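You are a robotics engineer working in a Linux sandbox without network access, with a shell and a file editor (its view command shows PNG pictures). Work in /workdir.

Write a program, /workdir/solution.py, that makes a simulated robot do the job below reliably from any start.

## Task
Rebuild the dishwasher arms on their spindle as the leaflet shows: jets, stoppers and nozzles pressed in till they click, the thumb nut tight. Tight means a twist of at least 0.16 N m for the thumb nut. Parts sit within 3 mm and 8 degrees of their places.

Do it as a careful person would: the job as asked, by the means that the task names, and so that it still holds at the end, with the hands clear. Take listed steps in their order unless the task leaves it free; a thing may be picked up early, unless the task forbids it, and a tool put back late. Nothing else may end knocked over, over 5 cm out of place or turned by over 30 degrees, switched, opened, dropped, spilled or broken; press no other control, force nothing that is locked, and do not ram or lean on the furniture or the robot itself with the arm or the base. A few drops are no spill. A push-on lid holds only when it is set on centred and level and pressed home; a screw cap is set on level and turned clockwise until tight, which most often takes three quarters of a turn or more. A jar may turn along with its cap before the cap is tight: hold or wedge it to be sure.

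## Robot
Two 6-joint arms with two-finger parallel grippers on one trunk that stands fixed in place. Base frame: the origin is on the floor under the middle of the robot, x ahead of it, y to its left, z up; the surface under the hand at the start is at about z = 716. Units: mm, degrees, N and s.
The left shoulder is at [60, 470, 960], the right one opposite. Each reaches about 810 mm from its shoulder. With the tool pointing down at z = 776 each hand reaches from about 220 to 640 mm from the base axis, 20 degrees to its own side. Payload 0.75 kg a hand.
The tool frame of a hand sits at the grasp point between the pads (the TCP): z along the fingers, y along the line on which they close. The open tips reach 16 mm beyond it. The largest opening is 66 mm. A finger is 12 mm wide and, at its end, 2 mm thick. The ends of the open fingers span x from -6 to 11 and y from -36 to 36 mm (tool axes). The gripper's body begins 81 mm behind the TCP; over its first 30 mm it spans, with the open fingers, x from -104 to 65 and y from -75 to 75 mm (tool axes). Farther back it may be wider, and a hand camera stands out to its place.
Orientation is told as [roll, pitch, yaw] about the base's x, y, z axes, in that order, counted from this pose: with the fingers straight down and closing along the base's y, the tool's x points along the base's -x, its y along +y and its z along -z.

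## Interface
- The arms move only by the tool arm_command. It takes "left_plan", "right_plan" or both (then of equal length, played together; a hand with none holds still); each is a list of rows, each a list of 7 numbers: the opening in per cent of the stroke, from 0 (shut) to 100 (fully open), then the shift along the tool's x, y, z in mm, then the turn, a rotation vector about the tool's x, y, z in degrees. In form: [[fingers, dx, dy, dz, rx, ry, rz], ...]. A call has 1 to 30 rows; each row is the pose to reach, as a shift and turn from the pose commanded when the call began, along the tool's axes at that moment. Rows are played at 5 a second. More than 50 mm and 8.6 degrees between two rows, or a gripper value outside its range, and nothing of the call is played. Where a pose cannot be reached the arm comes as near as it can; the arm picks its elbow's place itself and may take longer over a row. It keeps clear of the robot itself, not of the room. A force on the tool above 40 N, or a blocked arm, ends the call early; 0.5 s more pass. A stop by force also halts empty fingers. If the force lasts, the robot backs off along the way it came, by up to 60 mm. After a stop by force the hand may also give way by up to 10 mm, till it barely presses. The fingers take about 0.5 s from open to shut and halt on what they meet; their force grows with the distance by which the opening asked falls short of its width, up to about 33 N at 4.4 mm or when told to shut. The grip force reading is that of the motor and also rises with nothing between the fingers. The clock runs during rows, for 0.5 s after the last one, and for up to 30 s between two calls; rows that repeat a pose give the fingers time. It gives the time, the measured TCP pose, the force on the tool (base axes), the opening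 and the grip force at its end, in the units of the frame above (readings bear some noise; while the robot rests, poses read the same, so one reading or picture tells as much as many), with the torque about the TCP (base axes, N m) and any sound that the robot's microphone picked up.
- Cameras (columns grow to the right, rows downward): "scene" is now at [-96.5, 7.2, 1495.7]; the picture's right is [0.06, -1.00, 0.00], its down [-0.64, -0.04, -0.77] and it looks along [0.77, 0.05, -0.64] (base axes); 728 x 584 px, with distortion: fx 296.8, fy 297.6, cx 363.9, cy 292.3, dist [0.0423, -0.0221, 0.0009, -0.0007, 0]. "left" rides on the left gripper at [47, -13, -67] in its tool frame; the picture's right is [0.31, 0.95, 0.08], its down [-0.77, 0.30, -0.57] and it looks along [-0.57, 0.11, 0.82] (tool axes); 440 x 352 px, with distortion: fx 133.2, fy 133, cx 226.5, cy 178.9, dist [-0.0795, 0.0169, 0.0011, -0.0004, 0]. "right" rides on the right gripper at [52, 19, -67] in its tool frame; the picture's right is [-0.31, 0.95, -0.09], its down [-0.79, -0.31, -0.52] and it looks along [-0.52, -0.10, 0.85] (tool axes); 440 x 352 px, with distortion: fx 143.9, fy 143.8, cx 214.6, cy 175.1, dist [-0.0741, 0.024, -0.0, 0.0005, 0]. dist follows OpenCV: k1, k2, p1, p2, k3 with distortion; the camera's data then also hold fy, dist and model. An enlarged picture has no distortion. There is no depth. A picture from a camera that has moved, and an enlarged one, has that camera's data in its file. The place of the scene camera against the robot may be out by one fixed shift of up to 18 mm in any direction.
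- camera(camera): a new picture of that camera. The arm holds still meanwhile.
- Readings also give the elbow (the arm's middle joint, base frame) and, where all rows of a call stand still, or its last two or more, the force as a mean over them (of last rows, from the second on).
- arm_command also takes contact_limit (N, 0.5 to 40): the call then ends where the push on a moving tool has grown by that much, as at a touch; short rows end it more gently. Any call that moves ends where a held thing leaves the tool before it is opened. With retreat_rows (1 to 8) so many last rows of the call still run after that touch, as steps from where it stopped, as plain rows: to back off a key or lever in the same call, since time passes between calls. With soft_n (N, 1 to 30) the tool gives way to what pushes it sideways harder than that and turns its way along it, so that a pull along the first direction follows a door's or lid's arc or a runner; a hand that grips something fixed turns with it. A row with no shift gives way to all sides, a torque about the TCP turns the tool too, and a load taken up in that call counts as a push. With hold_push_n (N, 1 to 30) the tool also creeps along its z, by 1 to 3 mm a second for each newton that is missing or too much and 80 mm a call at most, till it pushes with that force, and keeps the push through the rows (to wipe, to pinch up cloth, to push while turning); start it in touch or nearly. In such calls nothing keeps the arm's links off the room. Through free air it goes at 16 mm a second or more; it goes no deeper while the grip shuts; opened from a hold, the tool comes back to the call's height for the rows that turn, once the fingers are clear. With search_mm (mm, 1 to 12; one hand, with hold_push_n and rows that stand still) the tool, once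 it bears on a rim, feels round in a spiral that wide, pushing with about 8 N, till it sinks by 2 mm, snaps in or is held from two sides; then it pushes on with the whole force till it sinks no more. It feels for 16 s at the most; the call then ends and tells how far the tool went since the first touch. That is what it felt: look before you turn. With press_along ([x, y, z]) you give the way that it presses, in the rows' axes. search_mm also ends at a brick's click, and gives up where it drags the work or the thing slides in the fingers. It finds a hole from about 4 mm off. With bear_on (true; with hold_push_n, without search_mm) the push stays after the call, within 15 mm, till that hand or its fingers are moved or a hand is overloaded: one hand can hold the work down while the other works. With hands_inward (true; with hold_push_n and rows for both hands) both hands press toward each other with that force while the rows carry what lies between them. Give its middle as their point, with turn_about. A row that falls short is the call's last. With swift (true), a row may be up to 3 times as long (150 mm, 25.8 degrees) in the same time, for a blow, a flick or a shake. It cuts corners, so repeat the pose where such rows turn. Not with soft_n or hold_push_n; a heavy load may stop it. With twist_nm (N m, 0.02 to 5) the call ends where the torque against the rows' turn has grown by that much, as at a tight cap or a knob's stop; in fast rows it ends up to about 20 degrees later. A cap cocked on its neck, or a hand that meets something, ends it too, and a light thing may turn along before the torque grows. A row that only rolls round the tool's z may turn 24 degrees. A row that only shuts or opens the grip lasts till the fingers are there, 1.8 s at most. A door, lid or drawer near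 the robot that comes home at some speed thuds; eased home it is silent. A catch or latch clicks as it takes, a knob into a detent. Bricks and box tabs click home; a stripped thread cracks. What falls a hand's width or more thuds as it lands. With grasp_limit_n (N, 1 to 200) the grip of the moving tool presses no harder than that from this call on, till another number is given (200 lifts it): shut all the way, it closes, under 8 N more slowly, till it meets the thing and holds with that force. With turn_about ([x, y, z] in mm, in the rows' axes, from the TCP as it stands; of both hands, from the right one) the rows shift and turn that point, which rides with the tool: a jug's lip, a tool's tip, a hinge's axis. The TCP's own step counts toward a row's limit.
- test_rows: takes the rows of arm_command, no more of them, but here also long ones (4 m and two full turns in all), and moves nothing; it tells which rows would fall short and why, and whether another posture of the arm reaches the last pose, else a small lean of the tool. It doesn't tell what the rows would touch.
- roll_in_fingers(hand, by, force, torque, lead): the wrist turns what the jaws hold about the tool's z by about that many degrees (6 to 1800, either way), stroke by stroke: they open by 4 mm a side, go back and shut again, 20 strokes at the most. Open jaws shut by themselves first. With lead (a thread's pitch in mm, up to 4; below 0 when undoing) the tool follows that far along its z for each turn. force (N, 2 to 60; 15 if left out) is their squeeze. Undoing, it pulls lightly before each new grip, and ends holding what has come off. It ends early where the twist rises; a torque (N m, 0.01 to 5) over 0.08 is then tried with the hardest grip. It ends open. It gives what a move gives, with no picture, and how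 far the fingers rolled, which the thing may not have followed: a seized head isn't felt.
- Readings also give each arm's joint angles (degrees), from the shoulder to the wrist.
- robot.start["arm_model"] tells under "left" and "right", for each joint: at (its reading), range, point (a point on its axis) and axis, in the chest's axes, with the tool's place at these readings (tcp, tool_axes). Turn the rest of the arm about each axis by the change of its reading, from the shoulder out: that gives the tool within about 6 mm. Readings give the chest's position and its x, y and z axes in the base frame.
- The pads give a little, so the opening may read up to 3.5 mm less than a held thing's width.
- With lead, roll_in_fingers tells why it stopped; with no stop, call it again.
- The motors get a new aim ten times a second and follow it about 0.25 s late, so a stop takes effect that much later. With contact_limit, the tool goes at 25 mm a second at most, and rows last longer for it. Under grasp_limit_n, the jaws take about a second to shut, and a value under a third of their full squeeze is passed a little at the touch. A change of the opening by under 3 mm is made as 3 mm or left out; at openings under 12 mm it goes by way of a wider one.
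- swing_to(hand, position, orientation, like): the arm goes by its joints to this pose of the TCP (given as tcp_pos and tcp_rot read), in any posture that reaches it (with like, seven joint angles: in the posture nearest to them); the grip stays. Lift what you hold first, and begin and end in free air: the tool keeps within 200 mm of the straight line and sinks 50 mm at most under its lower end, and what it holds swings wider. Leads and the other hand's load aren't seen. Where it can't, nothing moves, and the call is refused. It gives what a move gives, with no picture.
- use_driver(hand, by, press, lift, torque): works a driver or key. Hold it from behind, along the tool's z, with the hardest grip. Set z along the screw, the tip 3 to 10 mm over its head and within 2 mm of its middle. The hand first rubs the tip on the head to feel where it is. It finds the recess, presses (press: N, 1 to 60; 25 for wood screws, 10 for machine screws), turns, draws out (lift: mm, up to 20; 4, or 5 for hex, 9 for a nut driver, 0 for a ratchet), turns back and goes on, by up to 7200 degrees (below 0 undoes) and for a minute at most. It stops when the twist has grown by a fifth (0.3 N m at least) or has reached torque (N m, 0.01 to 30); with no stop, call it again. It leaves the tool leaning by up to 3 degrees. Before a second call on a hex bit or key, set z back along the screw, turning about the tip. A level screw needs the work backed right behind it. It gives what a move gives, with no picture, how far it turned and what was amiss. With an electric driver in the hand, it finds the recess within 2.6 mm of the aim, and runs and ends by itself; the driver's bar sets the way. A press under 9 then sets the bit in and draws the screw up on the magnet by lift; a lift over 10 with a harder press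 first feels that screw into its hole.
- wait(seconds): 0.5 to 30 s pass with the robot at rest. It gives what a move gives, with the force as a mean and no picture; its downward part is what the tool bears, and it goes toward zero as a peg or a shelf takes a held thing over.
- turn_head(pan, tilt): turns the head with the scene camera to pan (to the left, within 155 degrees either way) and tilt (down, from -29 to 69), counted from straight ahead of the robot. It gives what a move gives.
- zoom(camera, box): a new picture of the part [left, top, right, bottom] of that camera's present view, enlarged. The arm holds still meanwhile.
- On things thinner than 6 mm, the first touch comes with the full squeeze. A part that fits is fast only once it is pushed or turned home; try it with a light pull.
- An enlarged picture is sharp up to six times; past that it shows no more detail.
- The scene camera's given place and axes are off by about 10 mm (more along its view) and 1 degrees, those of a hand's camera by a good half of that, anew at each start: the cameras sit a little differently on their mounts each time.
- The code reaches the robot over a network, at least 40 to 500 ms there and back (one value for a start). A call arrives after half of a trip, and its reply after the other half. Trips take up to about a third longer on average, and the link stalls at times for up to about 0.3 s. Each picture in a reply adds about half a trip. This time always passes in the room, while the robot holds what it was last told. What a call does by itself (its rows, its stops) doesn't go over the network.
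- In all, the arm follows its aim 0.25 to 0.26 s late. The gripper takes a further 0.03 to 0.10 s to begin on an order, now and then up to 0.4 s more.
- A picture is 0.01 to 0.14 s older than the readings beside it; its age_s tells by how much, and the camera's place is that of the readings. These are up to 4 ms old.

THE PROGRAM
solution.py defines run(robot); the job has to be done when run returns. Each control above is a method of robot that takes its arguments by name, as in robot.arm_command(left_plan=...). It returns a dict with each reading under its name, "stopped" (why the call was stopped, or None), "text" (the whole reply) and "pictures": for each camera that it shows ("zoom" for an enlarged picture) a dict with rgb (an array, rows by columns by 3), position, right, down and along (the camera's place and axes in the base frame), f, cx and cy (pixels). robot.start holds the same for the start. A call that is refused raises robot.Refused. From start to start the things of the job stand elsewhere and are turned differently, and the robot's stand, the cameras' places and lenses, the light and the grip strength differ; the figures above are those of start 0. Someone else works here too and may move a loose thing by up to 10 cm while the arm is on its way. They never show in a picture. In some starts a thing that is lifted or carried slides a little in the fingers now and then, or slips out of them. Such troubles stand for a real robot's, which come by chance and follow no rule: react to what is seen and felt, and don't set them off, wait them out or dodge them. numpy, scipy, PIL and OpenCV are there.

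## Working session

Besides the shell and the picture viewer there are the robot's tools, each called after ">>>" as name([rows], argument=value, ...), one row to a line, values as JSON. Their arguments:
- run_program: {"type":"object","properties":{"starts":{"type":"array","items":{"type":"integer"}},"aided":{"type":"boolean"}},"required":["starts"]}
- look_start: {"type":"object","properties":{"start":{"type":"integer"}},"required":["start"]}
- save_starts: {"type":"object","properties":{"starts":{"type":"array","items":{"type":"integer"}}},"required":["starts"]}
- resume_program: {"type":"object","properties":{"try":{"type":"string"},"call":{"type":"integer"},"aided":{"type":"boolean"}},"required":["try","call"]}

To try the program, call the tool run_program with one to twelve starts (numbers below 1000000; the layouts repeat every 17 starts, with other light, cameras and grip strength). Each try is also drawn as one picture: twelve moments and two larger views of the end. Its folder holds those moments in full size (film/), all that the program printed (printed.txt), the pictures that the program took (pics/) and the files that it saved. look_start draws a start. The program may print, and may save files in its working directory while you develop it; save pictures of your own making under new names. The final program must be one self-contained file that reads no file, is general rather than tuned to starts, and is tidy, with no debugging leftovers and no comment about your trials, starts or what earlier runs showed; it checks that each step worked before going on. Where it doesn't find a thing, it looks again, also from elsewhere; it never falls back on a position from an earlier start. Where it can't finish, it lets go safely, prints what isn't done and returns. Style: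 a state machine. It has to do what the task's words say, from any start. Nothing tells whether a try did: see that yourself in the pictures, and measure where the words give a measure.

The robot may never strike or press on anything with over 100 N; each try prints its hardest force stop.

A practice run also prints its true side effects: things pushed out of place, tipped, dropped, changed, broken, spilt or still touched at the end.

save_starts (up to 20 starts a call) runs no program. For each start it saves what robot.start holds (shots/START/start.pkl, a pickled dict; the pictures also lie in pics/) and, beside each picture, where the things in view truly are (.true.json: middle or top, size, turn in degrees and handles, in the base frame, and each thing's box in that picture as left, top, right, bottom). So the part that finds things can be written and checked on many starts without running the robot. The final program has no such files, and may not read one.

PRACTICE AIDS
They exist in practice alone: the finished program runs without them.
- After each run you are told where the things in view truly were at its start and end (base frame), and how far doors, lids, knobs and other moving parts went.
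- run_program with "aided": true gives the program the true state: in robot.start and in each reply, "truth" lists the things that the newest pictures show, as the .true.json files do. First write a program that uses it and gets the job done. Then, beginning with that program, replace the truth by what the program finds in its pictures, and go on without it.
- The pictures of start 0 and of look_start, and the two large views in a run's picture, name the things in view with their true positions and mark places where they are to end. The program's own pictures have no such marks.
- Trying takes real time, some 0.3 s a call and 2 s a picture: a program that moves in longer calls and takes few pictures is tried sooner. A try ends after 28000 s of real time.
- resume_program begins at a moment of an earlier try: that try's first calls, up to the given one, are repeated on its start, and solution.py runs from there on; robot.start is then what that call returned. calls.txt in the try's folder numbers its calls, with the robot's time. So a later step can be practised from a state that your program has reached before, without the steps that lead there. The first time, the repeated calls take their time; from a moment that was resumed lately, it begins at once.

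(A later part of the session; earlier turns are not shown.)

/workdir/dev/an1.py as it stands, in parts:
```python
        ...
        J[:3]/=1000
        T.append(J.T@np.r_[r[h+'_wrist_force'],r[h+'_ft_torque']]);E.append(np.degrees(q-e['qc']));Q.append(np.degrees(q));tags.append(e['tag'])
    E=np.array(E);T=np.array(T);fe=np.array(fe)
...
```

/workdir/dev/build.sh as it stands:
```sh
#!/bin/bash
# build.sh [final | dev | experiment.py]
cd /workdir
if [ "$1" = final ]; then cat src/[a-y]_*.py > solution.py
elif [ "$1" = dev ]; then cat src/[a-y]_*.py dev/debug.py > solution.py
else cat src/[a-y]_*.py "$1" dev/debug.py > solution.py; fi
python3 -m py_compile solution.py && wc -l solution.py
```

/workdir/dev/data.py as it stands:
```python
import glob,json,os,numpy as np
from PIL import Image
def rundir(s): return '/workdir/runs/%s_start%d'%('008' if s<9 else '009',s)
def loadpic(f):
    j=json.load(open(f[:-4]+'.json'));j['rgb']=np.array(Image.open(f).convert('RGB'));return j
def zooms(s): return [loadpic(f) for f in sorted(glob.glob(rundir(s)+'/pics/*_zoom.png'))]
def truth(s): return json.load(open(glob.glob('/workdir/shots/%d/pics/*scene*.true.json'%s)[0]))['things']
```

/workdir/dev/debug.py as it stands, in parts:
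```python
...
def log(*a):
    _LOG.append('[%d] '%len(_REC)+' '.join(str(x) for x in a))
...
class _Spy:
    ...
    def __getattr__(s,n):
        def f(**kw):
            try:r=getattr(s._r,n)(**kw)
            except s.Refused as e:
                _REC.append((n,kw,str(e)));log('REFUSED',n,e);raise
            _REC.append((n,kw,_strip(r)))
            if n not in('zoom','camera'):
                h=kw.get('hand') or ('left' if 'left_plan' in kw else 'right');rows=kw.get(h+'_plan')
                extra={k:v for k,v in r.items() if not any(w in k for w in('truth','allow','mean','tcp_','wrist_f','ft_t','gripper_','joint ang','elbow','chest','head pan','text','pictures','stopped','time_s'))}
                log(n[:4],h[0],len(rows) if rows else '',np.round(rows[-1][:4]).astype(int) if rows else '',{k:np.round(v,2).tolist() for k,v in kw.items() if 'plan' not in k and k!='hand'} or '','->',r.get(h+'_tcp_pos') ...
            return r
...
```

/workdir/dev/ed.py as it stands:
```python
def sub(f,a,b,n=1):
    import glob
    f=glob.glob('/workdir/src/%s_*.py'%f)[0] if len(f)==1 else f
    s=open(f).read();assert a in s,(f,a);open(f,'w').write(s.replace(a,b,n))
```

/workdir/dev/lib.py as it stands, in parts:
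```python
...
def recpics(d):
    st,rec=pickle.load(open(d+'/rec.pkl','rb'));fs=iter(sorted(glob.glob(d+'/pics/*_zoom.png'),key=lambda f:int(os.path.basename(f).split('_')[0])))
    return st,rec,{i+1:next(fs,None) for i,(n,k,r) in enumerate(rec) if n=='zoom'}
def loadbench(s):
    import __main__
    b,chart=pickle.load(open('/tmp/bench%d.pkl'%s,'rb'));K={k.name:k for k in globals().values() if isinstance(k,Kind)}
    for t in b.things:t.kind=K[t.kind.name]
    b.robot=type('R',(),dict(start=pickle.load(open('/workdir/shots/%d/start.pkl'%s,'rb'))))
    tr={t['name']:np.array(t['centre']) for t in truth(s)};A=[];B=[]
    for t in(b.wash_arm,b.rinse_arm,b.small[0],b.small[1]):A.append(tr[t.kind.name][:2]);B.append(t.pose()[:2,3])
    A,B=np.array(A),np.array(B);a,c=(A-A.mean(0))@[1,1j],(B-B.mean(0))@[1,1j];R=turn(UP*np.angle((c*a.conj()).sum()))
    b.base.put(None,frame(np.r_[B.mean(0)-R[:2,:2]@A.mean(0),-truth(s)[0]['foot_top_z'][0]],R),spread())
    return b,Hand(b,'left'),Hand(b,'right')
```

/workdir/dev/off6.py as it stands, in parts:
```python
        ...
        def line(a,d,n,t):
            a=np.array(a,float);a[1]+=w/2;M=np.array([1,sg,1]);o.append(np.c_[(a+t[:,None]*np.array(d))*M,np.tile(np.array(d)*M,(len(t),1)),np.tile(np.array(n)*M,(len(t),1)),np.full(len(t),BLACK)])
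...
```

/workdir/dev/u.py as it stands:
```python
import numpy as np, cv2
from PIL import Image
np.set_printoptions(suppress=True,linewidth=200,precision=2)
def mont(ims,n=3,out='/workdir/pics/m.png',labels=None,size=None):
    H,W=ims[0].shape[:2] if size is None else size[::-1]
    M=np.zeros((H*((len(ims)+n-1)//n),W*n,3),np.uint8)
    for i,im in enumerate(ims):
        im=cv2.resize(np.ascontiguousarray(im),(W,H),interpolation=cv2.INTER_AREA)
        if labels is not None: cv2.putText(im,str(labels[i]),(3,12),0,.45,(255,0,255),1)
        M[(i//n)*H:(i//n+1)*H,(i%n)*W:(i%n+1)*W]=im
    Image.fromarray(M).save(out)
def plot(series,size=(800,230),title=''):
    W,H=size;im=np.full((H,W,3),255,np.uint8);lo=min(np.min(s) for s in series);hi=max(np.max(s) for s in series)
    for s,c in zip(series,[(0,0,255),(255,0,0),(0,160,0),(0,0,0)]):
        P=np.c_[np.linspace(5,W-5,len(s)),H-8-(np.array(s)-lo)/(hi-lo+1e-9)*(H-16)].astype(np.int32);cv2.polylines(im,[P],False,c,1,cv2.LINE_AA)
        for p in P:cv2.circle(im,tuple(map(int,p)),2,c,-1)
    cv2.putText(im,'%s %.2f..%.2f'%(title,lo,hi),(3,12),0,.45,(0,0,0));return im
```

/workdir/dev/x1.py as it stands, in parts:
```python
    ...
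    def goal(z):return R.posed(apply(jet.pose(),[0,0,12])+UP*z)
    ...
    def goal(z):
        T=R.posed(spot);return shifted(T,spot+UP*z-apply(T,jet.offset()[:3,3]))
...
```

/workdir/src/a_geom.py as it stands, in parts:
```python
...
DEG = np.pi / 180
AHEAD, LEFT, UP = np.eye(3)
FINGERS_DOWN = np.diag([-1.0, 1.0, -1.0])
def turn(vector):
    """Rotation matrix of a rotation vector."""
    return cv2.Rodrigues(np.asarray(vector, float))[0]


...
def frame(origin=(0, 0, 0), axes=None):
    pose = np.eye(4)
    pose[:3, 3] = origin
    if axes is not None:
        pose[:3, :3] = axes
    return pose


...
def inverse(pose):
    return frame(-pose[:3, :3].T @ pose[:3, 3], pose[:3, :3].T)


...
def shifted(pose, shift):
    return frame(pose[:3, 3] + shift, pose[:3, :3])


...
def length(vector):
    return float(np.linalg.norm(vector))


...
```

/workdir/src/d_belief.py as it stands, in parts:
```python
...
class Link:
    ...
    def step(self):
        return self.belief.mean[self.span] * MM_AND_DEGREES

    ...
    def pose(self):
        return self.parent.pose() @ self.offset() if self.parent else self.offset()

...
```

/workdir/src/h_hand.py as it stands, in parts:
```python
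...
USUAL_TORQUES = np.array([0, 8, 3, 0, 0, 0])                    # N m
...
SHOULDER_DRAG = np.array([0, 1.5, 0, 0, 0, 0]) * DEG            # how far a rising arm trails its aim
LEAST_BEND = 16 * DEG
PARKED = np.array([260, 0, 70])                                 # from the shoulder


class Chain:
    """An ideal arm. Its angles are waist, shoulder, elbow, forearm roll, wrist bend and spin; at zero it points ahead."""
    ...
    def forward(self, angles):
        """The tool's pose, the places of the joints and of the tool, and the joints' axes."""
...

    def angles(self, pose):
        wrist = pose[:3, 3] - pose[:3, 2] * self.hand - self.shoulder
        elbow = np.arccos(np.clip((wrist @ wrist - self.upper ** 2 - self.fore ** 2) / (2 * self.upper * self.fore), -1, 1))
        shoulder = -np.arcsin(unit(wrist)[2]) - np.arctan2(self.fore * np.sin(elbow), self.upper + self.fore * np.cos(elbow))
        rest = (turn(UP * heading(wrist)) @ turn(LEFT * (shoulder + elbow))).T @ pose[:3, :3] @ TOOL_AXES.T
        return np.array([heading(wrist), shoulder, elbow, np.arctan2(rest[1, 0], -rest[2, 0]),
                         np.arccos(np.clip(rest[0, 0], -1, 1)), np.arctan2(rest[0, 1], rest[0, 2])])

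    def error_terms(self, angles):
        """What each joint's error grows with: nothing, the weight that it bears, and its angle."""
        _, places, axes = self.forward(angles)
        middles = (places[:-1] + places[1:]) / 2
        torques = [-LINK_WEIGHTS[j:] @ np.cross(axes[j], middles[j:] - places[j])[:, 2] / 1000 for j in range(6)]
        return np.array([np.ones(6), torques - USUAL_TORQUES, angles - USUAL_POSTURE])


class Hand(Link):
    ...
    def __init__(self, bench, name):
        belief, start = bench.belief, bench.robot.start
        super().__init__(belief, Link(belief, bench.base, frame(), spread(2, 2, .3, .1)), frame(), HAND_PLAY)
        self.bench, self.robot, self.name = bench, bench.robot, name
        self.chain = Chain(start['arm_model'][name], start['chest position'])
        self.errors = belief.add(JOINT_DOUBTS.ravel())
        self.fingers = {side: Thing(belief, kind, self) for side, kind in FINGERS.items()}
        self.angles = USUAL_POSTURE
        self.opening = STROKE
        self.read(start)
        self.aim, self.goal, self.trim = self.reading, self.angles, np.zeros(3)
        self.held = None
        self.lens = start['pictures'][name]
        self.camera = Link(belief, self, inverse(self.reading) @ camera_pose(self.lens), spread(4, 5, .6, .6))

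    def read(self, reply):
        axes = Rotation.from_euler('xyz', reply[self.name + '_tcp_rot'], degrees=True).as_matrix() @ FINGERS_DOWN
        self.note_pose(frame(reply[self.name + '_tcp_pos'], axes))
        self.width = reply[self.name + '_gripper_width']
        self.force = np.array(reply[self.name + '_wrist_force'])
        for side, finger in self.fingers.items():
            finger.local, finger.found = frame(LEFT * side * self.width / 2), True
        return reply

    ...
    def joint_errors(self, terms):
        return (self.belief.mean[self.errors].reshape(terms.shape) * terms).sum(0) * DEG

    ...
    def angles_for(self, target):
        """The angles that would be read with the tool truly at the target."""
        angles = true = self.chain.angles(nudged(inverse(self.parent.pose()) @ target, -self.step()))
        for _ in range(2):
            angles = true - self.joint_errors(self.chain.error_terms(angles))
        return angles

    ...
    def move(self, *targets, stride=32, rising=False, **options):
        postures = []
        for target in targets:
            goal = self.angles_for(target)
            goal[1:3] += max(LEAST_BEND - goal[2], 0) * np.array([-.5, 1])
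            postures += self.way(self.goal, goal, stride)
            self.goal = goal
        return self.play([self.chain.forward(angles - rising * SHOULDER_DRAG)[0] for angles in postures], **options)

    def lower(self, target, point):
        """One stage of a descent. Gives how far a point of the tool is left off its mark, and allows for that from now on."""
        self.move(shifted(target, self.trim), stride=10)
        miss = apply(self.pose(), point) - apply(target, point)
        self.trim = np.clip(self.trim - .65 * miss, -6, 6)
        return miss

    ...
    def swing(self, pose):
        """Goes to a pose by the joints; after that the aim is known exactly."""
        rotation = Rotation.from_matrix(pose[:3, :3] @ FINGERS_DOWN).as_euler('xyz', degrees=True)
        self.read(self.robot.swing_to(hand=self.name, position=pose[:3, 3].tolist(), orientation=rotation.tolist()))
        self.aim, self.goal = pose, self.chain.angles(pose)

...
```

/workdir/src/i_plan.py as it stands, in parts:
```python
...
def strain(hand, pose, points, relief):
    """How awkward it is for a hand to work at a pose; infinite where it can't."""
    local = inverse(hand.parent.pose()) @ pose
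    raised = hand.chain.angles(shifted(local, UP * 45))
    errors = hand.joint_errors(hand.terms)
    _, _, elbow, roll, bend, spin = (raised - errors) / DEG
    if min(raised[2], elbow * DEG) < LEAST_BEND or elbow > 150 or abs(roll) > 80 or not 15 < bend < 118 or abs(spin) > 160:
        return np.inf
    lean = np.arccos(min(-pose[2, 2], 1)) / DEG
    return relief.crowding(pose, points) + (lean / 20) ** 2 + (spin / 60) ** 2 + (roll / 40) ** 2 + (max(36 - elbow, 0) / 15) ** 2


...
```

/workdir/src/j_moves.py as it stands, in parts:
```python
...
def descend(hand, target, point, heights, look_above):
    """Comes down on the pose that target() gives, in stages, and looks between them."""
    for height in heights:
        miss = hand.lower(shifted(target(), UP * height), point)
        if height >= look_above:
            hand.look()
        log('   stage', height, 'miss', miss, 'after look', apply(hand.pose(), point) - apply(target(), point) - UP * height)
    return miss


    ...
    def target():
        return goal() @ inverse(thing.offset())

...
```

```bash
cd /workdir/dev && python3 - <<'EOF'
from ed import sub
sub('h','''    def angles(self, pose):
        wrist = pose[:3, 3] - pose[:3, 2] * self.hand - self.shoulder
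        elbow = np.arccos(np.clip((wrist @ wrist - self.upper ** 2 - self.fore ** 2) / (2 * self.upper * self.fore), -1, 1))
''','''    def to_wrist(self, pose):
        return pose[:3, 3] - pose[:3, 2] * self.hand - self.shoulder

    def angles(self, pose, least_bend=0.0):
        wrist = self.to_wrist(pose)
        cosine = (wrist @ wrist - self.upper ** 2 - self.fore ** 2) / (2 * self.upper * self.fore)
        elbow = np.arccos(np.clip(cosine, -1, np.cos(least_bend)))
''')
sub('h','@ target, -self.step()))','@ target, -self.step()), LEAST_BEND)')
sub('h','''            goal[1:3] += max(LEAST_BEND - goal[2], 0) * np.array([-.5, 1])
''','')
sub('h','''    def lower(self, target, point):''','''    def lower(self, target, point, gain=.65):''')
sub('h','np.clip(self.trim - .65 * miss, -6, 6)','np.clip(self.trim - gain * miss, -MOST_TRIM, MOST_TRIM)')
sub('h','LEAST_BEND = 16 * DEG\n','LEAST_BEND = 16 * DEG\nMOST_TRIM = np.array([10, 10, 18])\n')
sub('i','''    local = inverse(hand.parent.pose()) @ pose
    raised = hand.chain.angles(shifted(local, UP * 45))
    errors = hand.joint_errors(hand.terms)
    _, _, elbow, roll, bend, spin = (raised - errors) / DEG
    if min(raised[2], elbow * DEG) < LEAST_BEND or elbow > 150 or abs(roll) > 80 or not 15 < bend < 118 or abs(spin) > 160:
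        return np.inf
''','''    raised = shifted(inverse(hand.parent.pose()) @ pose, UP * 45)
    spare = hand.chain.upper + hand.chain.fore - length(hand.chain.to_wrist(raised))
    _, _, elbow, roll, bend, spin = (hand.chain.angles(raised) - hand.joint_errors(hand.terms)) / DEG
    if spare < 10 or elbow > 150 or abs(roll) > 80 or not 15 < bend < 118 or abs(spin) > 160:
        return np.inf
''')
sub('i','(max(36 - elbow, 0) / 15) ** 2','(max(65 - spare, 0) / 22) ** 2')
sub('j','''        miss = hand.lower(shifted(target(), UP * height), point)
''','''        miss = hand.lower(shifted(target(), UP * height), point, .65 if hand.trim.any() else .9)
''')
EOF
cd .. && dev/build.sh dev
```

```text
1311 solution.py
```

>>> run_program(starts=[0,1], aided=true)

```text
start 0: the program ran to its end; ended at 105 s after 100 calls; force stops 1, the hardest at 40 N; side effects: arm wash is still touched; picture: runs/013_start0/film.png
truly, at the start (base frame, mm): thrust washer middle [644.0, 125.0, 719.0], turned -57.0 degrees; wash arm middle [578.0, -95.0, 729.0], turned -99.0 degrees; spacer bush middle [511.0, 129.0, 724.0], turned -75.0 degrees; rinse arm middle [655.0, -119.0, 726.0], turned -96.0 degrees; wash jet middle [449.0, -437.0, 733.0], turned -52.0 degrees; wash jet middle [468.0, -397.0, 733.0], turned 75.0 degrees; wash jet middle [409.0, -418.0, 733.0], turned 62.0 degrees; wash jet middle [432.0, 196.0, 733.0], turned -122.0 degrees; wash jet middle [459.0, 139.0, 733.0], turned -38.0 degrees; wash jet middle [474.0, 181.0, 733.0], turned -157.0 degrees; clean-out stopper middle [375.0, 170.0, 733.0], turned 126.0 degrees; clean-out stopper middle [389.0, 211.0, 733.0], turned -65.0 degrees; rinse nozzle middle [368.0, -398.0, 733.0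], turned 20.0 degrees; rinse nozzle middle [387.0, -359.0, 733.0], turned -50.0 degrees; rinse nozzle middle [417.0, 155.0, 733.0], turned -90.0 degrees; rinse nozzle middle [427.0, -378.0, 733.0], turned -61.0 degrees
truly, at the end (base frame, mm): thrust washer middle [497.0, -120.0, 754.0], turned -132.0 degrees; wash arm middle [569.0, -101.0, 730.0], turned -99.0 degrees; spacer bush middle [511.0, 129.0, 724.0], turned -75.0 degrees; rinse arm middle [655.0, -119.0, 726.0], turned -96.0 degrees; wash jet middle [449.0, -437.0, 733.0], turned -52.0 degrees; wash jet middle [468.0, -397.0, 733.0], turned 75.0 degrees; wash jet middle [409.0, -418.0, 733.0], turned 62.0 degrees; wash jet middle [432.0, 196.0, 733.0], turned -122.0 degrees; wash jet middle [459.0, 139.0, 733.0], turned -38.0 degrees; wash jet middle [474.0, 181.0, 733.0], turned -157.0 degrees; clean-out stopper middle [375.0, 170.0, 733.0], turned 126.0 degrees; clean-out stopper middle [389.0, 211.0, 733.0], turned -65.0 degrees; rinse nozzle middle [368.0, -398.0, 733.0], turned 20.0 degrees; rinse nozzle middle [387.0, -359.0, 733.0], turned -50.0 degrees; rinse nozzle middle [417.0, 155.0, 733.0], turned -90.0 degrees; rinse nozzle middle [427.0, -378.0, 733.0], turned -61.0 degrees
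.pose(), UP * height), stride=12, rising=True)
    ~~~~~~~~~^^^^^^^^^^^^^^^^^^^^^^^^^^^^^^^^^^^^^^^^^^^^^^^^^^^^^^^^^^^
  File "solution.py", line 901, in move
    return self.play([self.chain.forward(angles - rising * SHOULDER_DRAG)[0] for angles in postures], **options)
           ~~~~~~~~~^^^^^^^^^^^^^^^^^^^^^^^^^^^^^^^^^^^^^^^^^^^^^^^^^^^^^^^^^^^^^^^^^^^^^^^^^^^^^^^^^^^^^^^^^^^^
  File "solution.py", line 892, in play
    raise Trouble(f'the {self.name} arm stopped: {reply["stopped"]}')
<run_path>.Trouble: the right arm stopped: stopped in row 2 (right hand): the force on the tool passed its limit at 40 N (the readings are from after the stop); the commanded pose is now the measured one

start 1: the program ran to its end; ended at 140 s after 121 calls; force stops 0; side effects: the hand isn't clear of arm wash; picture: runs/013_start1/film.png
truly, at the start (base frame, mm): thrust washer middle [511.0, 231.0, 723.0], turned -70.0 degrees; wash arm middle [538.0, -88.0, 733.0], turned -73.0 degrees; spacer bush middle [569.0, 195.0, 728.0], turned -101.0 degrees; rinse arm middle [612.0, -88.0, 730.0], turned -84.0 degrees; wash jet middle [317.0, 130.0, 737.0], turned -48.0 degrees; wash jet middle [336.0, -385.0, 737.0], turned 130.0 degrees; wash jet middle [346.0, 164.0, 737.0], turned -126.0 degrees; wash jet middle [352.0, -426.0, 737.0], turned -171.0 degrees; wash jet middle [375.0, 198.0, 737.0], turned 43.0 degrees; wash jet middle [409.0, 170.0, 737.0], turned -74.0 degrees; clean-out stopper middle [419.0, -352.0, 737.0], turned -22.0 degrees; clean-out stopper middle [435.0, -392.0, 737.0], turned 76.0 degrees; rinse nozzle middle [351.0, 101.0, 737.0], turned 58.0 degrees; rinse nozzle middle [380.0, 136.0, 737.0], turned 24.0 degrees; rinse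 nozzle middle [377.0, -368.0, 737.0], turned -78.0 degrees; rinse nozzle middle [394.0, -409.0, 737.0], turned -51.0 degrees
truly, at the end (base frame, mm): thrust washer middle [468.0, -94.0, 758.0], turned -131.0 degrees; wash arm middle [468.0, -94.0, 774.0], turned -86.0 degrees; spacer bush middle [569.0, 195.0, 728.0], turned -101.0 degrees; rinse arm middle [612.0, -88.0, 730.0], turned -84.0 degrees; wash jet middle [317.0, 130.0, 737.0], turned -48.0 degrees; wash jet middle [336.0, -385.0, 737.0], turned 130.0 degrees; wash jet middle [346.0, 164.0, 737.0], turned -126.0 degrees; wash jet middle [352.0, -426.0, 737.0], turned -171.0 degrees; wash jet middle [375.0, 198.0, 737.0], turned 43.0 degrees; wash jet middle [409.0, 170.0, 737.0], turned -74.0 degrees; clean-out stopper middle [419.0, -352.0, 737.0], turned -22.0 degrees; clean-out stopper middle [435.0, -392.0, 737.0], turned 76.0 degrees; rinse nozzle middle [351.0, 101.0, 737.0], turned 58.0 degrees; rinse nozzle middle [380.0, 136.0, 737.0], turned 24.0 degrees; rinse nozzle middle [377.0, -368.0, 737.0], turned -78.0 degrees; rinse nozzle middle [394.0, -409.0, 737.0], turned -51.0 degrees
ures], **options)
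           ~~~~~~~~~^^^^^^^^^^^^^^^^^^^^^^^^^^^^^^^^^^^^^^^^^^^^^^^^^^^^^^^^^^^^^^^^^^^^^^^^^^^^^^^^^^^^^^^^^^^^
  File "solution.py", line 888, in play
    reply = self.read(self.robot.arm_command(**{self.name + '_plan': rows}, **options))
                      ~~~~~~~~~~~~~~~~~~~~~~^^^^^^^^^^^^^^^^^^^^^^^^^^^^^^^^^^^^^^^^^^
  File "solution.py", line 1260, in f
    try:r=getattr(s._r,n)(**kw)
          ~~~~~~~~~~~~~~~^^^^^^
           ~~~~~~~~~~~~^^
Refused: row 1 steps farther than a row can; nothing moved
```

```bash
cd /workdir && cat > dev/lg <<'EOF'
#!/bin/bash
# lg RUN FROM TO [grep -v pattern]
awk -v a=$2 -v b=$3 '/^\[/{n=substr($1,2)+0} n>=a&&n<=b&&/^\[/' /workdir/runs/$1/log.txt | grep -v "${4:-NOTHING}" | sed 's/  */ /g;s/\[ /[/g;s/ \]/]/g;s/, / /g;s/fing:[0-9]* //g;s/arm_ //' | cut -c1-${W:-170}
EOF
chmod +x dev/lg; dev/lg 013_start0 74 100; echo; dev/lg 013_start1 88 121
```

```text
[74] r 1 [0 -1 1 6] -> [499.9 -113.0 846.2] F [5 4 6] w 32.9 
[75] see spin:99 wash:99 rins:100 thru:95 cam [0.1 0. 0.2 0. 0. -0.]
[75] stage 80.6 miss [-0.62 -1.01 -1.06] after look [-0.41 -0.94 -1.25]
[75] held [4.3 0.04 16.32] [0.03 -0.01 -1.]
[76] r 1 [0 -1 1 5] -> [500.5 -112.7 840.8] F [5 4 5] w 32.9 
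[76] stage 74.6 miss [0.07 -0.58 -0.44] after look [0.07 -0.58 -0.44]
[77] r 1 [0 0 1 7] -> [500.1 -112.4 835.3] F [-17 -14 3] w 32.9 
[77] stage 69.6 miss [-0.52 -0.37 -1.03] after look [-0.52 -0.37 -1.03]
[78] r 1 [0 -1 0 5] -> [500.5 -112.4 828.6] F [-3 -1 4] w 32.9 
[78] stage 64.6 miss [-0.16 -0.37 -2.88] after look [-0.16 -0.37 -2.88]
[79] r 2 [0 0 1 11] -> [501.1 -111.6 818.7] F [4 3 6] w 32.9 
[79] stage 53.49999999999999 miss [0.46 0.44 -1.92] after look [0.46 0.44 -1.92]
[80] r 2 [0 0 1 11] -> [500.5 -112.2 807.3] F [6 7 6] w 32.9 
[80] stage 42.39999999999999 miss [-0.04 -0.1 -2.44] after look [-0.04 -0.1 -2.44]
[81] r 2 [0 0 1 11] -> [500.5 -112.3 797.2] F [5 5 4] w 32.9 
[81] stage 31.299999999999997 miss [-0.06 -0.21 -1.67] after look [-0.06 -0.21 -1.67]
[82] r 2 [0 0 1 11] -> [500.6 -112.2 787.0] F [5 6 5] w 32.9 
[82] stage 20.199999999999996 miss [0.06 -0.12 -1.01] after look [0.06 -0.12 -1.01]
[83] r 2 [0 0 1 11] -> [500.7 -112.1 775.2] F [4 3 5] w 32.9 
[83] stage 9.099999999999994 miss [0.08 -0.07 -2.] after look [0.08 -0.07 -2.]
[84] r 2 [0 0 1 11] -> [500.9 -111.5 767.2] F [4 5 9] w 32.9 
[84] stage -2.0 miss [0.23 0.52 0.91] after look [0.23 0.52 0.91]
[85] r 1 [0 1 2 1] -> [500.9 -111.5 767.2] F [-1 -1 10] w 32.9 
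[86] r 2 [68 0 0 0] -> [499.5 -112.8 762.8] F [2 1 5] w 44.9 
[87] see spin:90 wash:98 thru:55 cam [0.5 -0.7 2.3 0. 0.1 -0.1]
[88] r 3 [68 -1 -4 -40] -> [496.2 -116.0 776.9] F [18 16 -7] w 44.9 
[88] STATE choose 94.3
[88] PLAN wash arm (0 0 41) 10.8262851898577 right
[88] lean 14.999999999999995
[88] STATE fetch 94.3
[89] r 10 [89 -63 -42 12] -> [572.7 -89.7 793.8] F [6 5 4] w 58.8 
[90] see spin:99 wash:95 rins:99 thru:100 cam [0.5 0.2 1.2 0. -0.1 0.3]
[91] r 3 [89 6 2 23] -> [572.5 -89.8 769.1] F [6 5 5] w 58.8 
[92] see spin:98 wash:92 rins:96 thru:95 cam [0.2 -0.4 -0.4 0. 0.1 0.1]
[92] stage 32 miss [-3.61 -0.85 -5.1] after look [-3.63 -1.1 -5.72]
[93] r 1 [89 -1 -2 7] -> [573.7 -90.4 756.8] F [-29 -19 4] w 58.8 
[94] see spin:95 wash:88 rins:95 thru:88 cam [0.3 0.1 0.2 0. 0. 0.]
[94] stage 20 miss [-2.78 -1.81 -6.06] after look [-2.63 -1.72 -6.14]
[95] r 1 [89 0 -1 5] -> [575.7 -88.8 752.1] F [-29 -20 4] w 58.8 
[95] stage 11 miss [-0.7 0.01 -1.78] after look [-0.7 0.01 -1.78]
[96] r 1 [89 1 0 5] -> [576.0 -88.7 749.7] F [-11 -7 5] w 58.8 
[96] stage 5 miss [-0.42 0.1 1.77] after look [-0.42 0.1 1.77]
[97] r 1 [89 1 0 6] -> [576.2 -88.9 744.2] F [8 7 3] w 58.8 
[97] stage 0 miss [-0.03 -0.1 1.23] after look [-0.03 -0.1 1.23]
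[98] r 2 [0 0 0 0] -> [576.3 -88.9 743.7] F [22 17 6] w 46.6 
[99] see spin:90 wash:77 rins:95 thru:84 cam [0.1 -0.3 0.3 0. 0. 0.1]
[99] held [6.91 -0.35 28.24] [-0.25 0.01 -0.97]
[100] r 2 [0 -9 -1 -37] -> [568.1 -94.9 744.6] F [-15 -12 0] w 46.5 stopped in row 2 (right hand): the force on the tool passed its limit at 40 N (the readings are from a
[100] TROUBLE the right arm stopped: stopped in row 2 (right hand): the force on the tool passed its limit at 40 N (the readings are from after the stop); the commanded p
[100] Traceback (most recent call last):

[88] r 16 [89 -51 -32 18] -> [533.9 -89.8 798.6] F [4 2 4] w 59.1 
[89] see spin:68 wash:89 rins:96 thru:100 cam [1.3 0.4 -0.4 0.1 0. 0.2]
[90] r 3 [89 8 1 21] -> [533.1 -90.2 774.7] F [-6 -4 4] w 59.1 
[91] see spin:40 wash:87 rins:95 thru:77 cam [0.1 -0.2 0.2 -0.1 0.1 0.]
[91] stage 32 miss [-2.01 -2.69 -6.02] after look [-2.72 -2.74 -6.88]
[92] r 1 [89 0 -2 7] -> [533.5 -89.4 764.5] F [-23 -13 4] w 59.1 
[93] see spin:31 wash:87 rins:97 thru:62 cam [-0. 0.1 -0.1 -0. 0. 0.]
[93] stage 20 miss [-1.74 -2.19 -4.13] after look [-1.55 -1.94 -4.02]
[94] r 1 [89 1 -1 6] -> [534.5 -88.8 758.7] F [-21 -14 6] w 59.1 
[94] stage 11 miss [-0.9 -1.49 -1.02] after look [-0.9 -1.49 -1.02]
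[95] r 1 [89 1 -1 5] -> [535.1 -88.2 753.1] F [-20 -13 6] w 59.1 
[95] stage 5 miss [-0.33 -0.89 -0.63] after look [-0.33 -0.89 -0.63]
[96] r 1 [89 1 0 4] -> [535.1 -87.6 748.5] F [-20 -14 6] w 59.1 
[96] stage 0 miss [-0.33 -0.3 -0.23] after look [-0.33 -0.3 -0.23]
[97] r 2 [0 0 0 0] -> [535.2 -87.4 748.5] F [-14 -12 6] w 46.5 
[98] see spin:52 wash:75 rins:87 cam [-0.5 0.1 0.2 -0.1 0.1 -0.2]
[98] held [10.43 -0.65 30.69] [-0.4 0.02 -0.91]
[99] r 2 [0 -12 0 -35] -> [529.4 -94.3 751.7] F [12 8 -15] w 46.2 
[99] STATE thread 119.6
[100] r 7 [0 -32 74 -108] -> [462.1 -100.5 872.0] F [20 15 -7] w 46.2 
[101] see spin:100 wash:85 rins:97 cam [0.5 0.3 -0.3 0. -0. -0.1]
[102] r 2 [0 6 0 16] -> [460.3 -100.1 872.4] F [-12 -8 -5] w 46.2 
[103] see spin:99 wash:85 rins:97 cam [0.1 0.1 0.1 -0.1 0.1 0.]
[103] stage 99.6 miss [-5.76 -5.51 -17.81] after look [-6. -5.45 -17.49]
[104] r 1 [0 -7 -4 -3] -> [465.8 -95.1 881.7] F [-17 -12 -3] w 46.2 
[105] see spin:100 wash:87 rins:97 cam [-0.2 -0. -0.1 0. -0.1 0.]
[105] stage 88.6 miss [-0.17 -0.1 2.62] after look [-0.58 -0.22 2.9]
[106] r 1 [0 3 0 9] -> [467.5 -94.1 875.4] F [-5 -3 2] w 46.2 
[107] see spin:100 wash:88 rins:98 thru:100 cam [-0.1 0.1 0.1 -0. -0. 0.]
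[107] stage 80.6 miss [1.49 0.75 4.23] after look [1.01 0.29 2.94]
[108] r 1 [0 4 1 8] -> [468.2 -94.0 868.4] F [4 2 3] w 46.2 
[109] see spin:100 wash:88 rins:96 thru:100 cam [-0.1 -0. -0.1 -0. -0. -0.]
[109] stage 74.6 miss [2.33 0.89 3.31] after look [2.1 1.01 2.7]
[109] held [10.59 -0.87 30.51] [-0.39 0.03 -0.92]
[110] r 1 [0 4 1 7] -> [466.4 -93.9 859.9] F [0 1 2] w 46.2 
[110] stage 68.6 miss [0.45 0.88 0.73] after look [0.45 0.88 0.73]
[111] r 2 [0 5 0 12] -> [466.2 -94.3 847.9] F [4 1 2] w 46.2 
[111] stage 63.599999999999994 miss [0.31 0.31 -6.29] after look [0.31 0.31 -6.29]
[112] r 1 [0 2 0 5] -> [466.1 -94.5 842.3] F [3 2 2] w 46.2 
[112] stage 58.599999999999994 miss [0.28 0.04 -6.9] after look [0.28 0.04 -6.9]
[113] r 2 [0 4 0 11] -> [466.0 -94.6 830.7] F [3 3 3] w 46.2 
[113] stage 46.48 miss [0.4 -0.17 -6.39] after look [0.4 -0.17 -6.39]
[114] r 2 [0 4 0 11] -> [465.7 -94.7 819.8] F [4 2 2] w 46.2 
[114] stage 34.36 miss [0.29 -0.34 -5.18] after look [0.29 -0.34 -5.18]
[115] r 2 [0 4 0 11] -> [465.5 -94.5 808.1] F [4 2 3] w 46.2 
[115] stage 22.239999999999995 miss [0.22 -0.29 -4.78] after look [0.22 -0.29 -4.78]
[116] r 2 [0 4 0 11] -> [465.5 -94.4 795.2] F [3 2 2] w 46.2 
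[116] stage 10.119999999999997 miss [0.33 -0.39 -5.59] after look [0.33 -0.39 -5.59]
[117] r 2 [0 4 0 11] -> [465.9 -93.7 790.5] F [2 -1 16] w 46.2 
[117] stage -2.0 miss [0.96 0.35 1.84] after look [0.96 0.35 1.84]
[118] r 1 [0 2 -1 -4] -> [465.7 -93.8 790.5] F [-8 -5 8] w 46.2 
[119] r 2 [89 0 0 0] -> [466.0 -94.2 790.3] F [-3 -3 -1] w 59.1 
[120] see spin:95 wash:86 rins:100 cam [0. 0.3 0. -0.1 -0.1 0.1]
[121] REFUSED arm_command row 1 steps farther than a row can; nothing moved
[121] Traceback (most recent call last):
```

```bash
cd /workdir/dev && cat > jd.py <<'EOF'
from lib import *
def rd(r,h):return frame(r[h+'_tcp_pos'],Rotation.from_euler('xyz',r[h+'_tcp_rot'],degrees=True).as_matrix()@FINGERS_DOWN)
def jdata(d):
    st,rec=pickle.load(open('/workdir/runs/'+d+'/rec.pkl','rb'));out=[];aim={};prev={}
    ch={h:Chain(st['arm_model'][h],st['chest position']) for h in('left','right')}
    for i,(n,k,r) in enumerate(rec):
        if isinstance(r,str):continue
        if n=='swing_to':
            h=k['hand'];aim[h]=frame(k['position'],Rotation.from_euler('xyz',k['orientation'],degrees=True).as_matrix()@FINGERS_DOWN);prev[h]=ch[h].angles(rd(r,h))
        if n=='arm_command':
            h='left' if 'left_plan' in k else 'right'
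            if h not in aim:continue
            if r['stopped'] or 'hold_push_n' in k:del aim[h];continue
            rows=np.array(k[h+'_plan']);a0=aim[h];aim[h]=a0@frame(rows[-1,1:4],turn(rows[-1,4:]*DEG))
            c=ch[h];q=c.angles(rd(r,h));qc=c.angles(aim[h]);_,pl,ax=c.forward(q)
            J=np.c_[np.cross(ax,pl[-1]-pl[:-1])/1000,ax];tau=J@np.r_[r[h+'_wrist_force'],r[h+'_ft_torque']]
            out.append(dict(i=i+1,h=h,q=q/DEG,e=(qc-q)/DEG,dq=(q-prev[h])/DEG,dc=(qc-c.angles(a0))/DEG,tau=tau,g=c.error_terms(q)[1]+USUAL_TORQUES,n=len(rows),w=r[h+'_gripper_width'],F=np.array(r[h+'_wrist_force'])));prev[h]=q
    return out
def scat(x,y,c=None,size=(440,290),title=''):
    W,H=size;im=np.full((H,W,3),255,np.uint8);X=lambda v:(v-x.min())/np.ptp(x)*(W-16)+8;Y=lambda v:H-8-(v-y.min())/np.ptp(y)*(H-26)
    cv2.line(im,(0,int(Y(0))),(W,int(Y(0))),(190,)*3);cv2.line(im,(int(X(0)),0),(int(X(0)),H),(190,)*3);cv2.rectangle(im,(0,0),(W-1,H-1),(0,0,0))
    for i,(a,b) in enumerate(zip(X(x),Y(y))):cv2.circle(im,(int(a),int(b)),2,[(0,0,255),(255,0,0),(0,160,0),(0,0,0),(200,0,200),(0,180,200)][0 if c is None else int(c[i])],-1)
    cv2.putText(im,'%s x %.2f..%.2f y %.2f..%.2f'%(title,x.min(),x.max(),y.min(),y.max()),(3,12),0,.45,(0,0,0));return im
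if __name__=='__main__':
    D=[[x for x in jdata(d) if x['h']=='right'] for d in('011_start1','011_start2')];c=np.concatenate([[i]*len(d) for i,d in enumerate(D)]);D=sum(D,[])
    A=lambda k:np.array([x[k] for x in D]);ims=[]
    for j in range(6):ims.append(scat(np.clip(A('dq')[:,j],-3,3),A('e')[:,j],c,title='e vs dq %d'%j))
    for j in range(6):ims.append(scat(A('tau')[:,j],A('e')[:,j],c,title='e vs tau %d'%j))
    mont(ims,3)
EOF
python3 jd.py
```

```text
(no output)
```

View /workdir/pics/m.png

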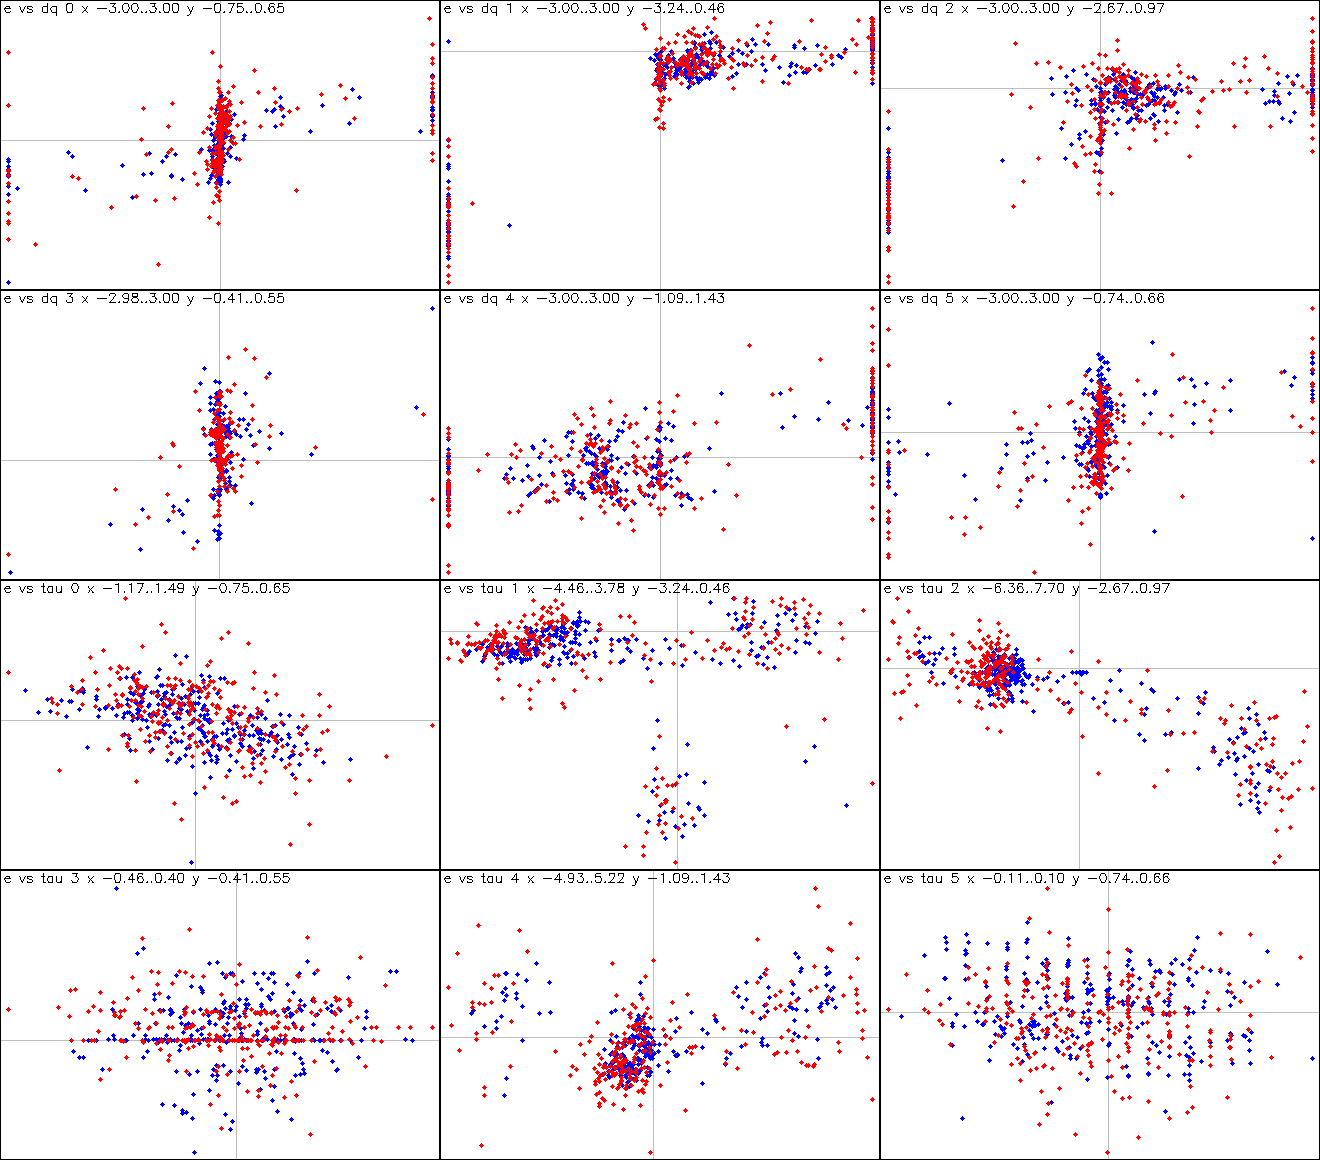

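```bash
cd /workdir/dev && python3 - <<'EOF'
from jd import *
st,rec=pickle.load(open('/workdir/runs/013_start0/rec.pkl','rb'))
c=Chain(st['arm_model']['right'],st['chest position'])
for d,a,b in(('013_start0',64,99),('013_start1',96,119)):
  for x in jdata(d):
    if a<=x['i']<=b:
        _,pl,ax=c.forward(x['q']*DEG);t=np.cross(ax,pl[4]-pl[:-1])[:3]/1000@x['F']
        print(x['i'],x['q'][[1,2,4]].round(1),'dc',x['dc'][[0,1,2,4]].round(1),'e',x['e'][:5].round(1),'t',t.round(1))
EOF
```

```text
65 [-29.   60.9  58.8] dc [-0.1 -4.2  0.4  3.4] e [ 0.  -2.6 -0.3  0.1  0.7] t [-0.4  4.2 -1.3]
66 [-28.7  33.2  85.7] dc [-21.2   2.7 -28.5  26.4] e [-0.3 -0.3 -1.1 -0.1  0.1] t [ 0.3 -1.9  1.8]
68 [-27.4  33.5  84.6] dc [-0.1  0.9  2.  -1.8] e [-0.2 -0.6  0.6 -0.2 -0.5] t [ 0.5 -2.4 -1.9]
70 [-27.1  34.7  83.2] dc [-0.2  0.5  0.7 -1.1] e [-0.2 -0.4  0.2 -0.  -0.2] t [ 0.2 -2.7 -2.1]
72 [-27.   36.1  81.7] dc [ 0.   0.4  0.7 -1.1] e [-0.2 -0.  -0.5 -0.1  0.2] t [ 0.3 -2.7 -2. ]
74 [-26.6  36.6  80.9] dc [ 0.   0.6  0.1 -0.6] e [-0.2  0.1 -0.9 -0.   0.5] t [-0.  -3.  -2.2]
76 [-26.1  36.6  80.3] dc [ 0.   0.6 -0.1 -0.4] e [-0.1  0.1 -1.1 -0.1  0.6] t [-0.3 -2.4 -1.9]
77 [-25.3  36.1  80.5] dc [ 0.   0.4  0.5 -0.9] e [-0.1 -0.3 -0.  -0.1 -0.5] t [ 0.  -3.2  0.5]
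78 [-24.7  36.2  79.9] dc [-0.   0.4  0.2 -0.6] e [-0.1 -0.5  0.  -0.1 -0.5] t [ 0.8 -2.4 -1. ]
79 [-23.8  36.5  78.6] dc [ 0.   0.8  0.7 -1.4] e [-0.1 -0.5  0.4 -0.1 -0.6] t [-0.1 -3.2 -2.1]
80 [-23.6  38.2  76.3] dc [-0.   0.6  0.9 -1.5] e [-0.1 -0.2 -0.5 -0.1  0.1] t [ 0.8 -2.9 -2.3]
81 [-22.8  38.7  75.1] dc [-0.   0.8  0.5 -1.3] e [-0.1 -0.1 -0.4 -0.1  0. ] t [ 0.  -2.1 -1.8]
82 [-22.   39.1  73.8] dc [ 0.   0.9  0.3 -1.3] e [-0.1  0.  -0.5 -0.1  0.1] t [ 0.7 -2.9 -2.3]
83 [-20.8  39.1  72.7] dc [ 0.   1.   0.3 -1.2] e [-0.1 -0.2 -0.2 -0.  -0.1] t [-0.3 -2.8 -1.9]
84 [-19.9  38.8  72. ] dc [-0.   1.   0.2 -1.2] e [-0.1 -0.1  0.2 -0.1 -0.6] t [ 0.4 -5.3 -3.3]
85 [-19.9  38.8  72. ] dc [ 0.1  0.1 -0.2  0.6] e [-0.  0. -0.  0.  0.] t [ 0.1 -5.7 -2.7]
86 [-19.6  39.1  71.9] dc [-0. -0.  0. -0.] e [ 0.  -0.3 -0.3 -0.   0.2] t [-0.2 -2.6 -1.5]
88 [-21.   39.2  74.4] dc [ 0.  -3.9 -0.3  3.1] e [ 0.  -2.7 -0.7 -0.   0.7] t [ 0.1  4.5 -0.2]
89 [-14.6  24.   67.2] dc [ -5.3   9.2 -15.4  -8. ] e [-0.2  0.1 -0.8  0.3 -0.1] t [ 0.5 -2.4 -1.7]
91 [-12.6  24.7  64.5] dc [-0.1  2.   0.5 -2.3] e [-0.3  0.1 -1.1  0.5  0.4] t [ 0.2 -2.9 -1.9]
93 [-10.2  22.3  65.1] dc [-0.1  2.2 -3.2  0.9] e [-0.2  0.  -1.9  0.4  0.6] t [ 0.6 -2.3  0.9]
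95 [-8.5 19.8 65.8] dc [-0.   1.6 -2.2  0.6] e [-0.2 -0.1 -1.6  0.3  0.5] t [ 0.5 -2.1  0.8]
96 [-8.1 19.4 65.8] dc [-0.   0.8 -0.6 -0.1] e [-0.3  0.2 -1.8  0.3  0.4] t [ 0.3 -2.8 -0.7]
97 [-8.1 20.6 64.2] dc [-0.   0.8 -0.4 -0.4] e [-0.2  1.1 -3.4  0.1  1.6] t [ 0.6 -2.  -1.5]
98 [-8.2 20.9 64. ] dc [0. 0. 0. 0.] e [-0.1  1.1 -3.7 -0.2  1.9] t [ 0.5 -4.4 -3.7]
96 [-17.2  40.2  57.5] dc [ 0.   0.6 -0.4 -0.3] e [ 0.2 -0.6 -0.5  0.2 -0.5] t [-0.3 -2.5  1.3]
97 [-17.3  40.3  57.4] dc [0. 0. 0. 0.] e [ 0.2 -0.5 -0.6  0.2 -0.4] t [-1.2 -2.7  0.6]
99 [-17.9  40.6  60.1] dc [-0.2 -4.   0.5  3.4] e [ 0.2 -3.9 -0.4  0.2  0.4] t [0.2 8.  2.3]
100 [-43.9  65.7  55.9] dc [  4.9 -25.7  25.5  -4.9] e [ 0.1 -3.6  0.   0.2 -0.4] t [-0.   5.9 -0.9]
102 [-44.   65.9  56.1] dc [-0.2  2.3 -0.9  0.7] e [ 0.  -1.2 -1.1  0.2  0.2] t [0.5 1.1 3.1]
104 [-43.6  63.3  57.6] dc [ 0.   1.1 -2.9  1.7] e [ 0.1 -0.5 -1.5 -0.1  0.4] t [ 0.2 -0.7  3.1]
106 [-42.8  63.2  56.9] dc [-0.   0.8  0.5 -1.1] e [-0.  -0.5 -0.8  0.4 -0. ] t [ 0.3 -1.8 -0. ]
108 [-42.3  63.8  55.6] dc [-0.   0.5  0.9 -1.3] e [-0.  -0.5 -0.5  0.5  0. ] t [-0.6 -1.3 -1.4]
110 [-41.8  64.6  54.6] dc [ 0.   0.4  1.  -1.2] e [ 0.  -0.7 -0.3  0.3 -0.1] t [ 0.4 -0.9 -0.6]
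111 [-40.8  65.2  53.2] dc [-0.   0.9  1.  -1.8] e [ 0.  -0.8  0.1  0.4 -0.5] t [-0.5 -1.  -1.1]
112 [-40.3  65.6  52.4] dc [-0.   0.4  0.4 -0.7] e [ 0.  -0.8  0.   0.4 -0.4] t [ 0.1 -0.6 -1. ]
113 [-39.4  66.3  50.7] dc [ 0.   1.   0.6 -1.6] e [ 0.  -0.7 -0.   0.5 -0.3] t [ 0.1 -1.4 -1.5]
114 [-38.5  67.   49. ] dc [ 0.   1.1  0.5 -1.5] e [ 0.1 -0.5 -0.2  0.4 -0.1] t [-0.2 -0.7 -1. ]
115 [-37.3  67.4  47.6] dc [ 0.   1.2  0.4 -1.5] e [ 0.1 -0.5 -0.2  0.4 -0.2] t [-0.3 -1.2 -1.4]
116 [-36.   67.5  46.3] dc [ 0.   1.2  0.3 -1.4] e [ 0.1 -0.6 -0.   0.6 -0.2] t [-0.  -1.1 -1.2]
117 [-35.4  67.6  45.4] dc [ 0.   1.3  0.2 -1.3] e [ 0.1  0.1 -0.   0.8 -0.7] t [-1.1 -8.1 -4.2]
118 [-35.5  67.7  45.4] dc [-0.2 -0.3 -0.2  1.1] e [-0.  -0.1 -0.3 -0.3  0.4] t [ 0.4 -4.  -0.5]
119 [-35.4  67.6  45.5] dc [0. 0. 0. 0.] e [-0.1 -0.1 -0.2  0.   0.3] t [-0.3  0.5  1. ]
```

```bash
cd /workdir/dev && python3 - <<'EOF'
from jd import *
st,rec=pickle.load(open('/workdir/runs/013_start1/rec.pkl','rb'))
for i in(116,117,118,120):print(np.array(rec[i][1]['right_plan']))
st,rec=pickle.load(open('/workdir/runs/013_start0/rec.pkl','rb'))
print(rec[99][2]['text']);print(rec[0][2]['text'][:300])
EOF
```

```text
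[[ 0.    1.81 -0.22  5.26 -0.02 -0.02 -0.02]
 [ 0.    4.07 -0.06 11.37 -0.04 -0.03 -0.03]]
[[ 0.    2.2  -1.44 -3.59 -0.12  0.73  0.11]]
[[89.39  0.    0.    0.   -0.   -0.   -0.  ]
 [89.39  0.    0.    0.   -0.   -0.   -0.  ]]
[[ 89.39 -46.38 -58.24 -54.1    0.89  -1.06  -0.37]
 [ 89.39 -58.61 -70.44 -76.91   0.89  -0.98  -0.33]
 [ 89.39 -70.84 -82.64 -99.71   0.9   -0.88  -0.29]]
time_s: 105.3
left_tcp_pos: [312.3, 476.3, 1016.0]
left_tcp_rot: [2.4, 3.3, -1.4]
left_wrist_force: [-2.7, 0.2, -1.2]
left_ft_torque: [0.08, -0.2, -0.01]
left_gripper_width: 44.5
left_gripper_force: 0.1
left_joint angles: [0.5, -17.3, 0.0, 116.7, -2.4, 83.9, -0.7]
left_elbow: [27.8, 469.8, 1263.9]
right_tcp_pos: [568.1, -94.9, 744.6]
right_tcp_rot: [-2.6, -10.8, 66.1]
right_wrist_force: [-15.4, -11.6, 0.0]
right_ft_torque: [-0.01, -0.26, 0.0]
right_gripper_width: 46.5
right_gripper_force: 32.9
right_joint angles: [35.4, 69.9, 0.0, 33.0, 3.5, 66.6, -31.5]
right_elbow: [306.0, -295.1, 1007.1]
right joints allow a turn about the tool's z of: [200.0, -140.0]
chest position: [0.1, -0.0, 959.9]
chest axes: [[1.0, 0.0, -0.0001], [0.0, 1.0, 0.0], [0.0001, 0.0, 1.0]]
head pan, tilt: [-12.0, 51.9]
stops so far: 1, the hardest at 40 N
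stopped in row 2 (right hand): the force on the tool passed its limit at 40 N (the readings are from after the stop); the commanded pose is now the measured one
time_s: 1.4
left_tcp_pos: [287.7, 33.1, 1044.0]
left_tcp_rot: [0.7, 0.5, 0.0]
left_wrist_force: [-0.3, -0.4, 0.3]
left_ft_torque: [0.23, 0.03, 0.03]
left_gripper_width: 66.0
left_gripper_force: 0.0
left_joint angles: [62.4, 29.7, 0.0, 50.2, 0.2, 101.0, 62.3]
left_elbow: [153.2, 291.7, 1191.0]
right_
```

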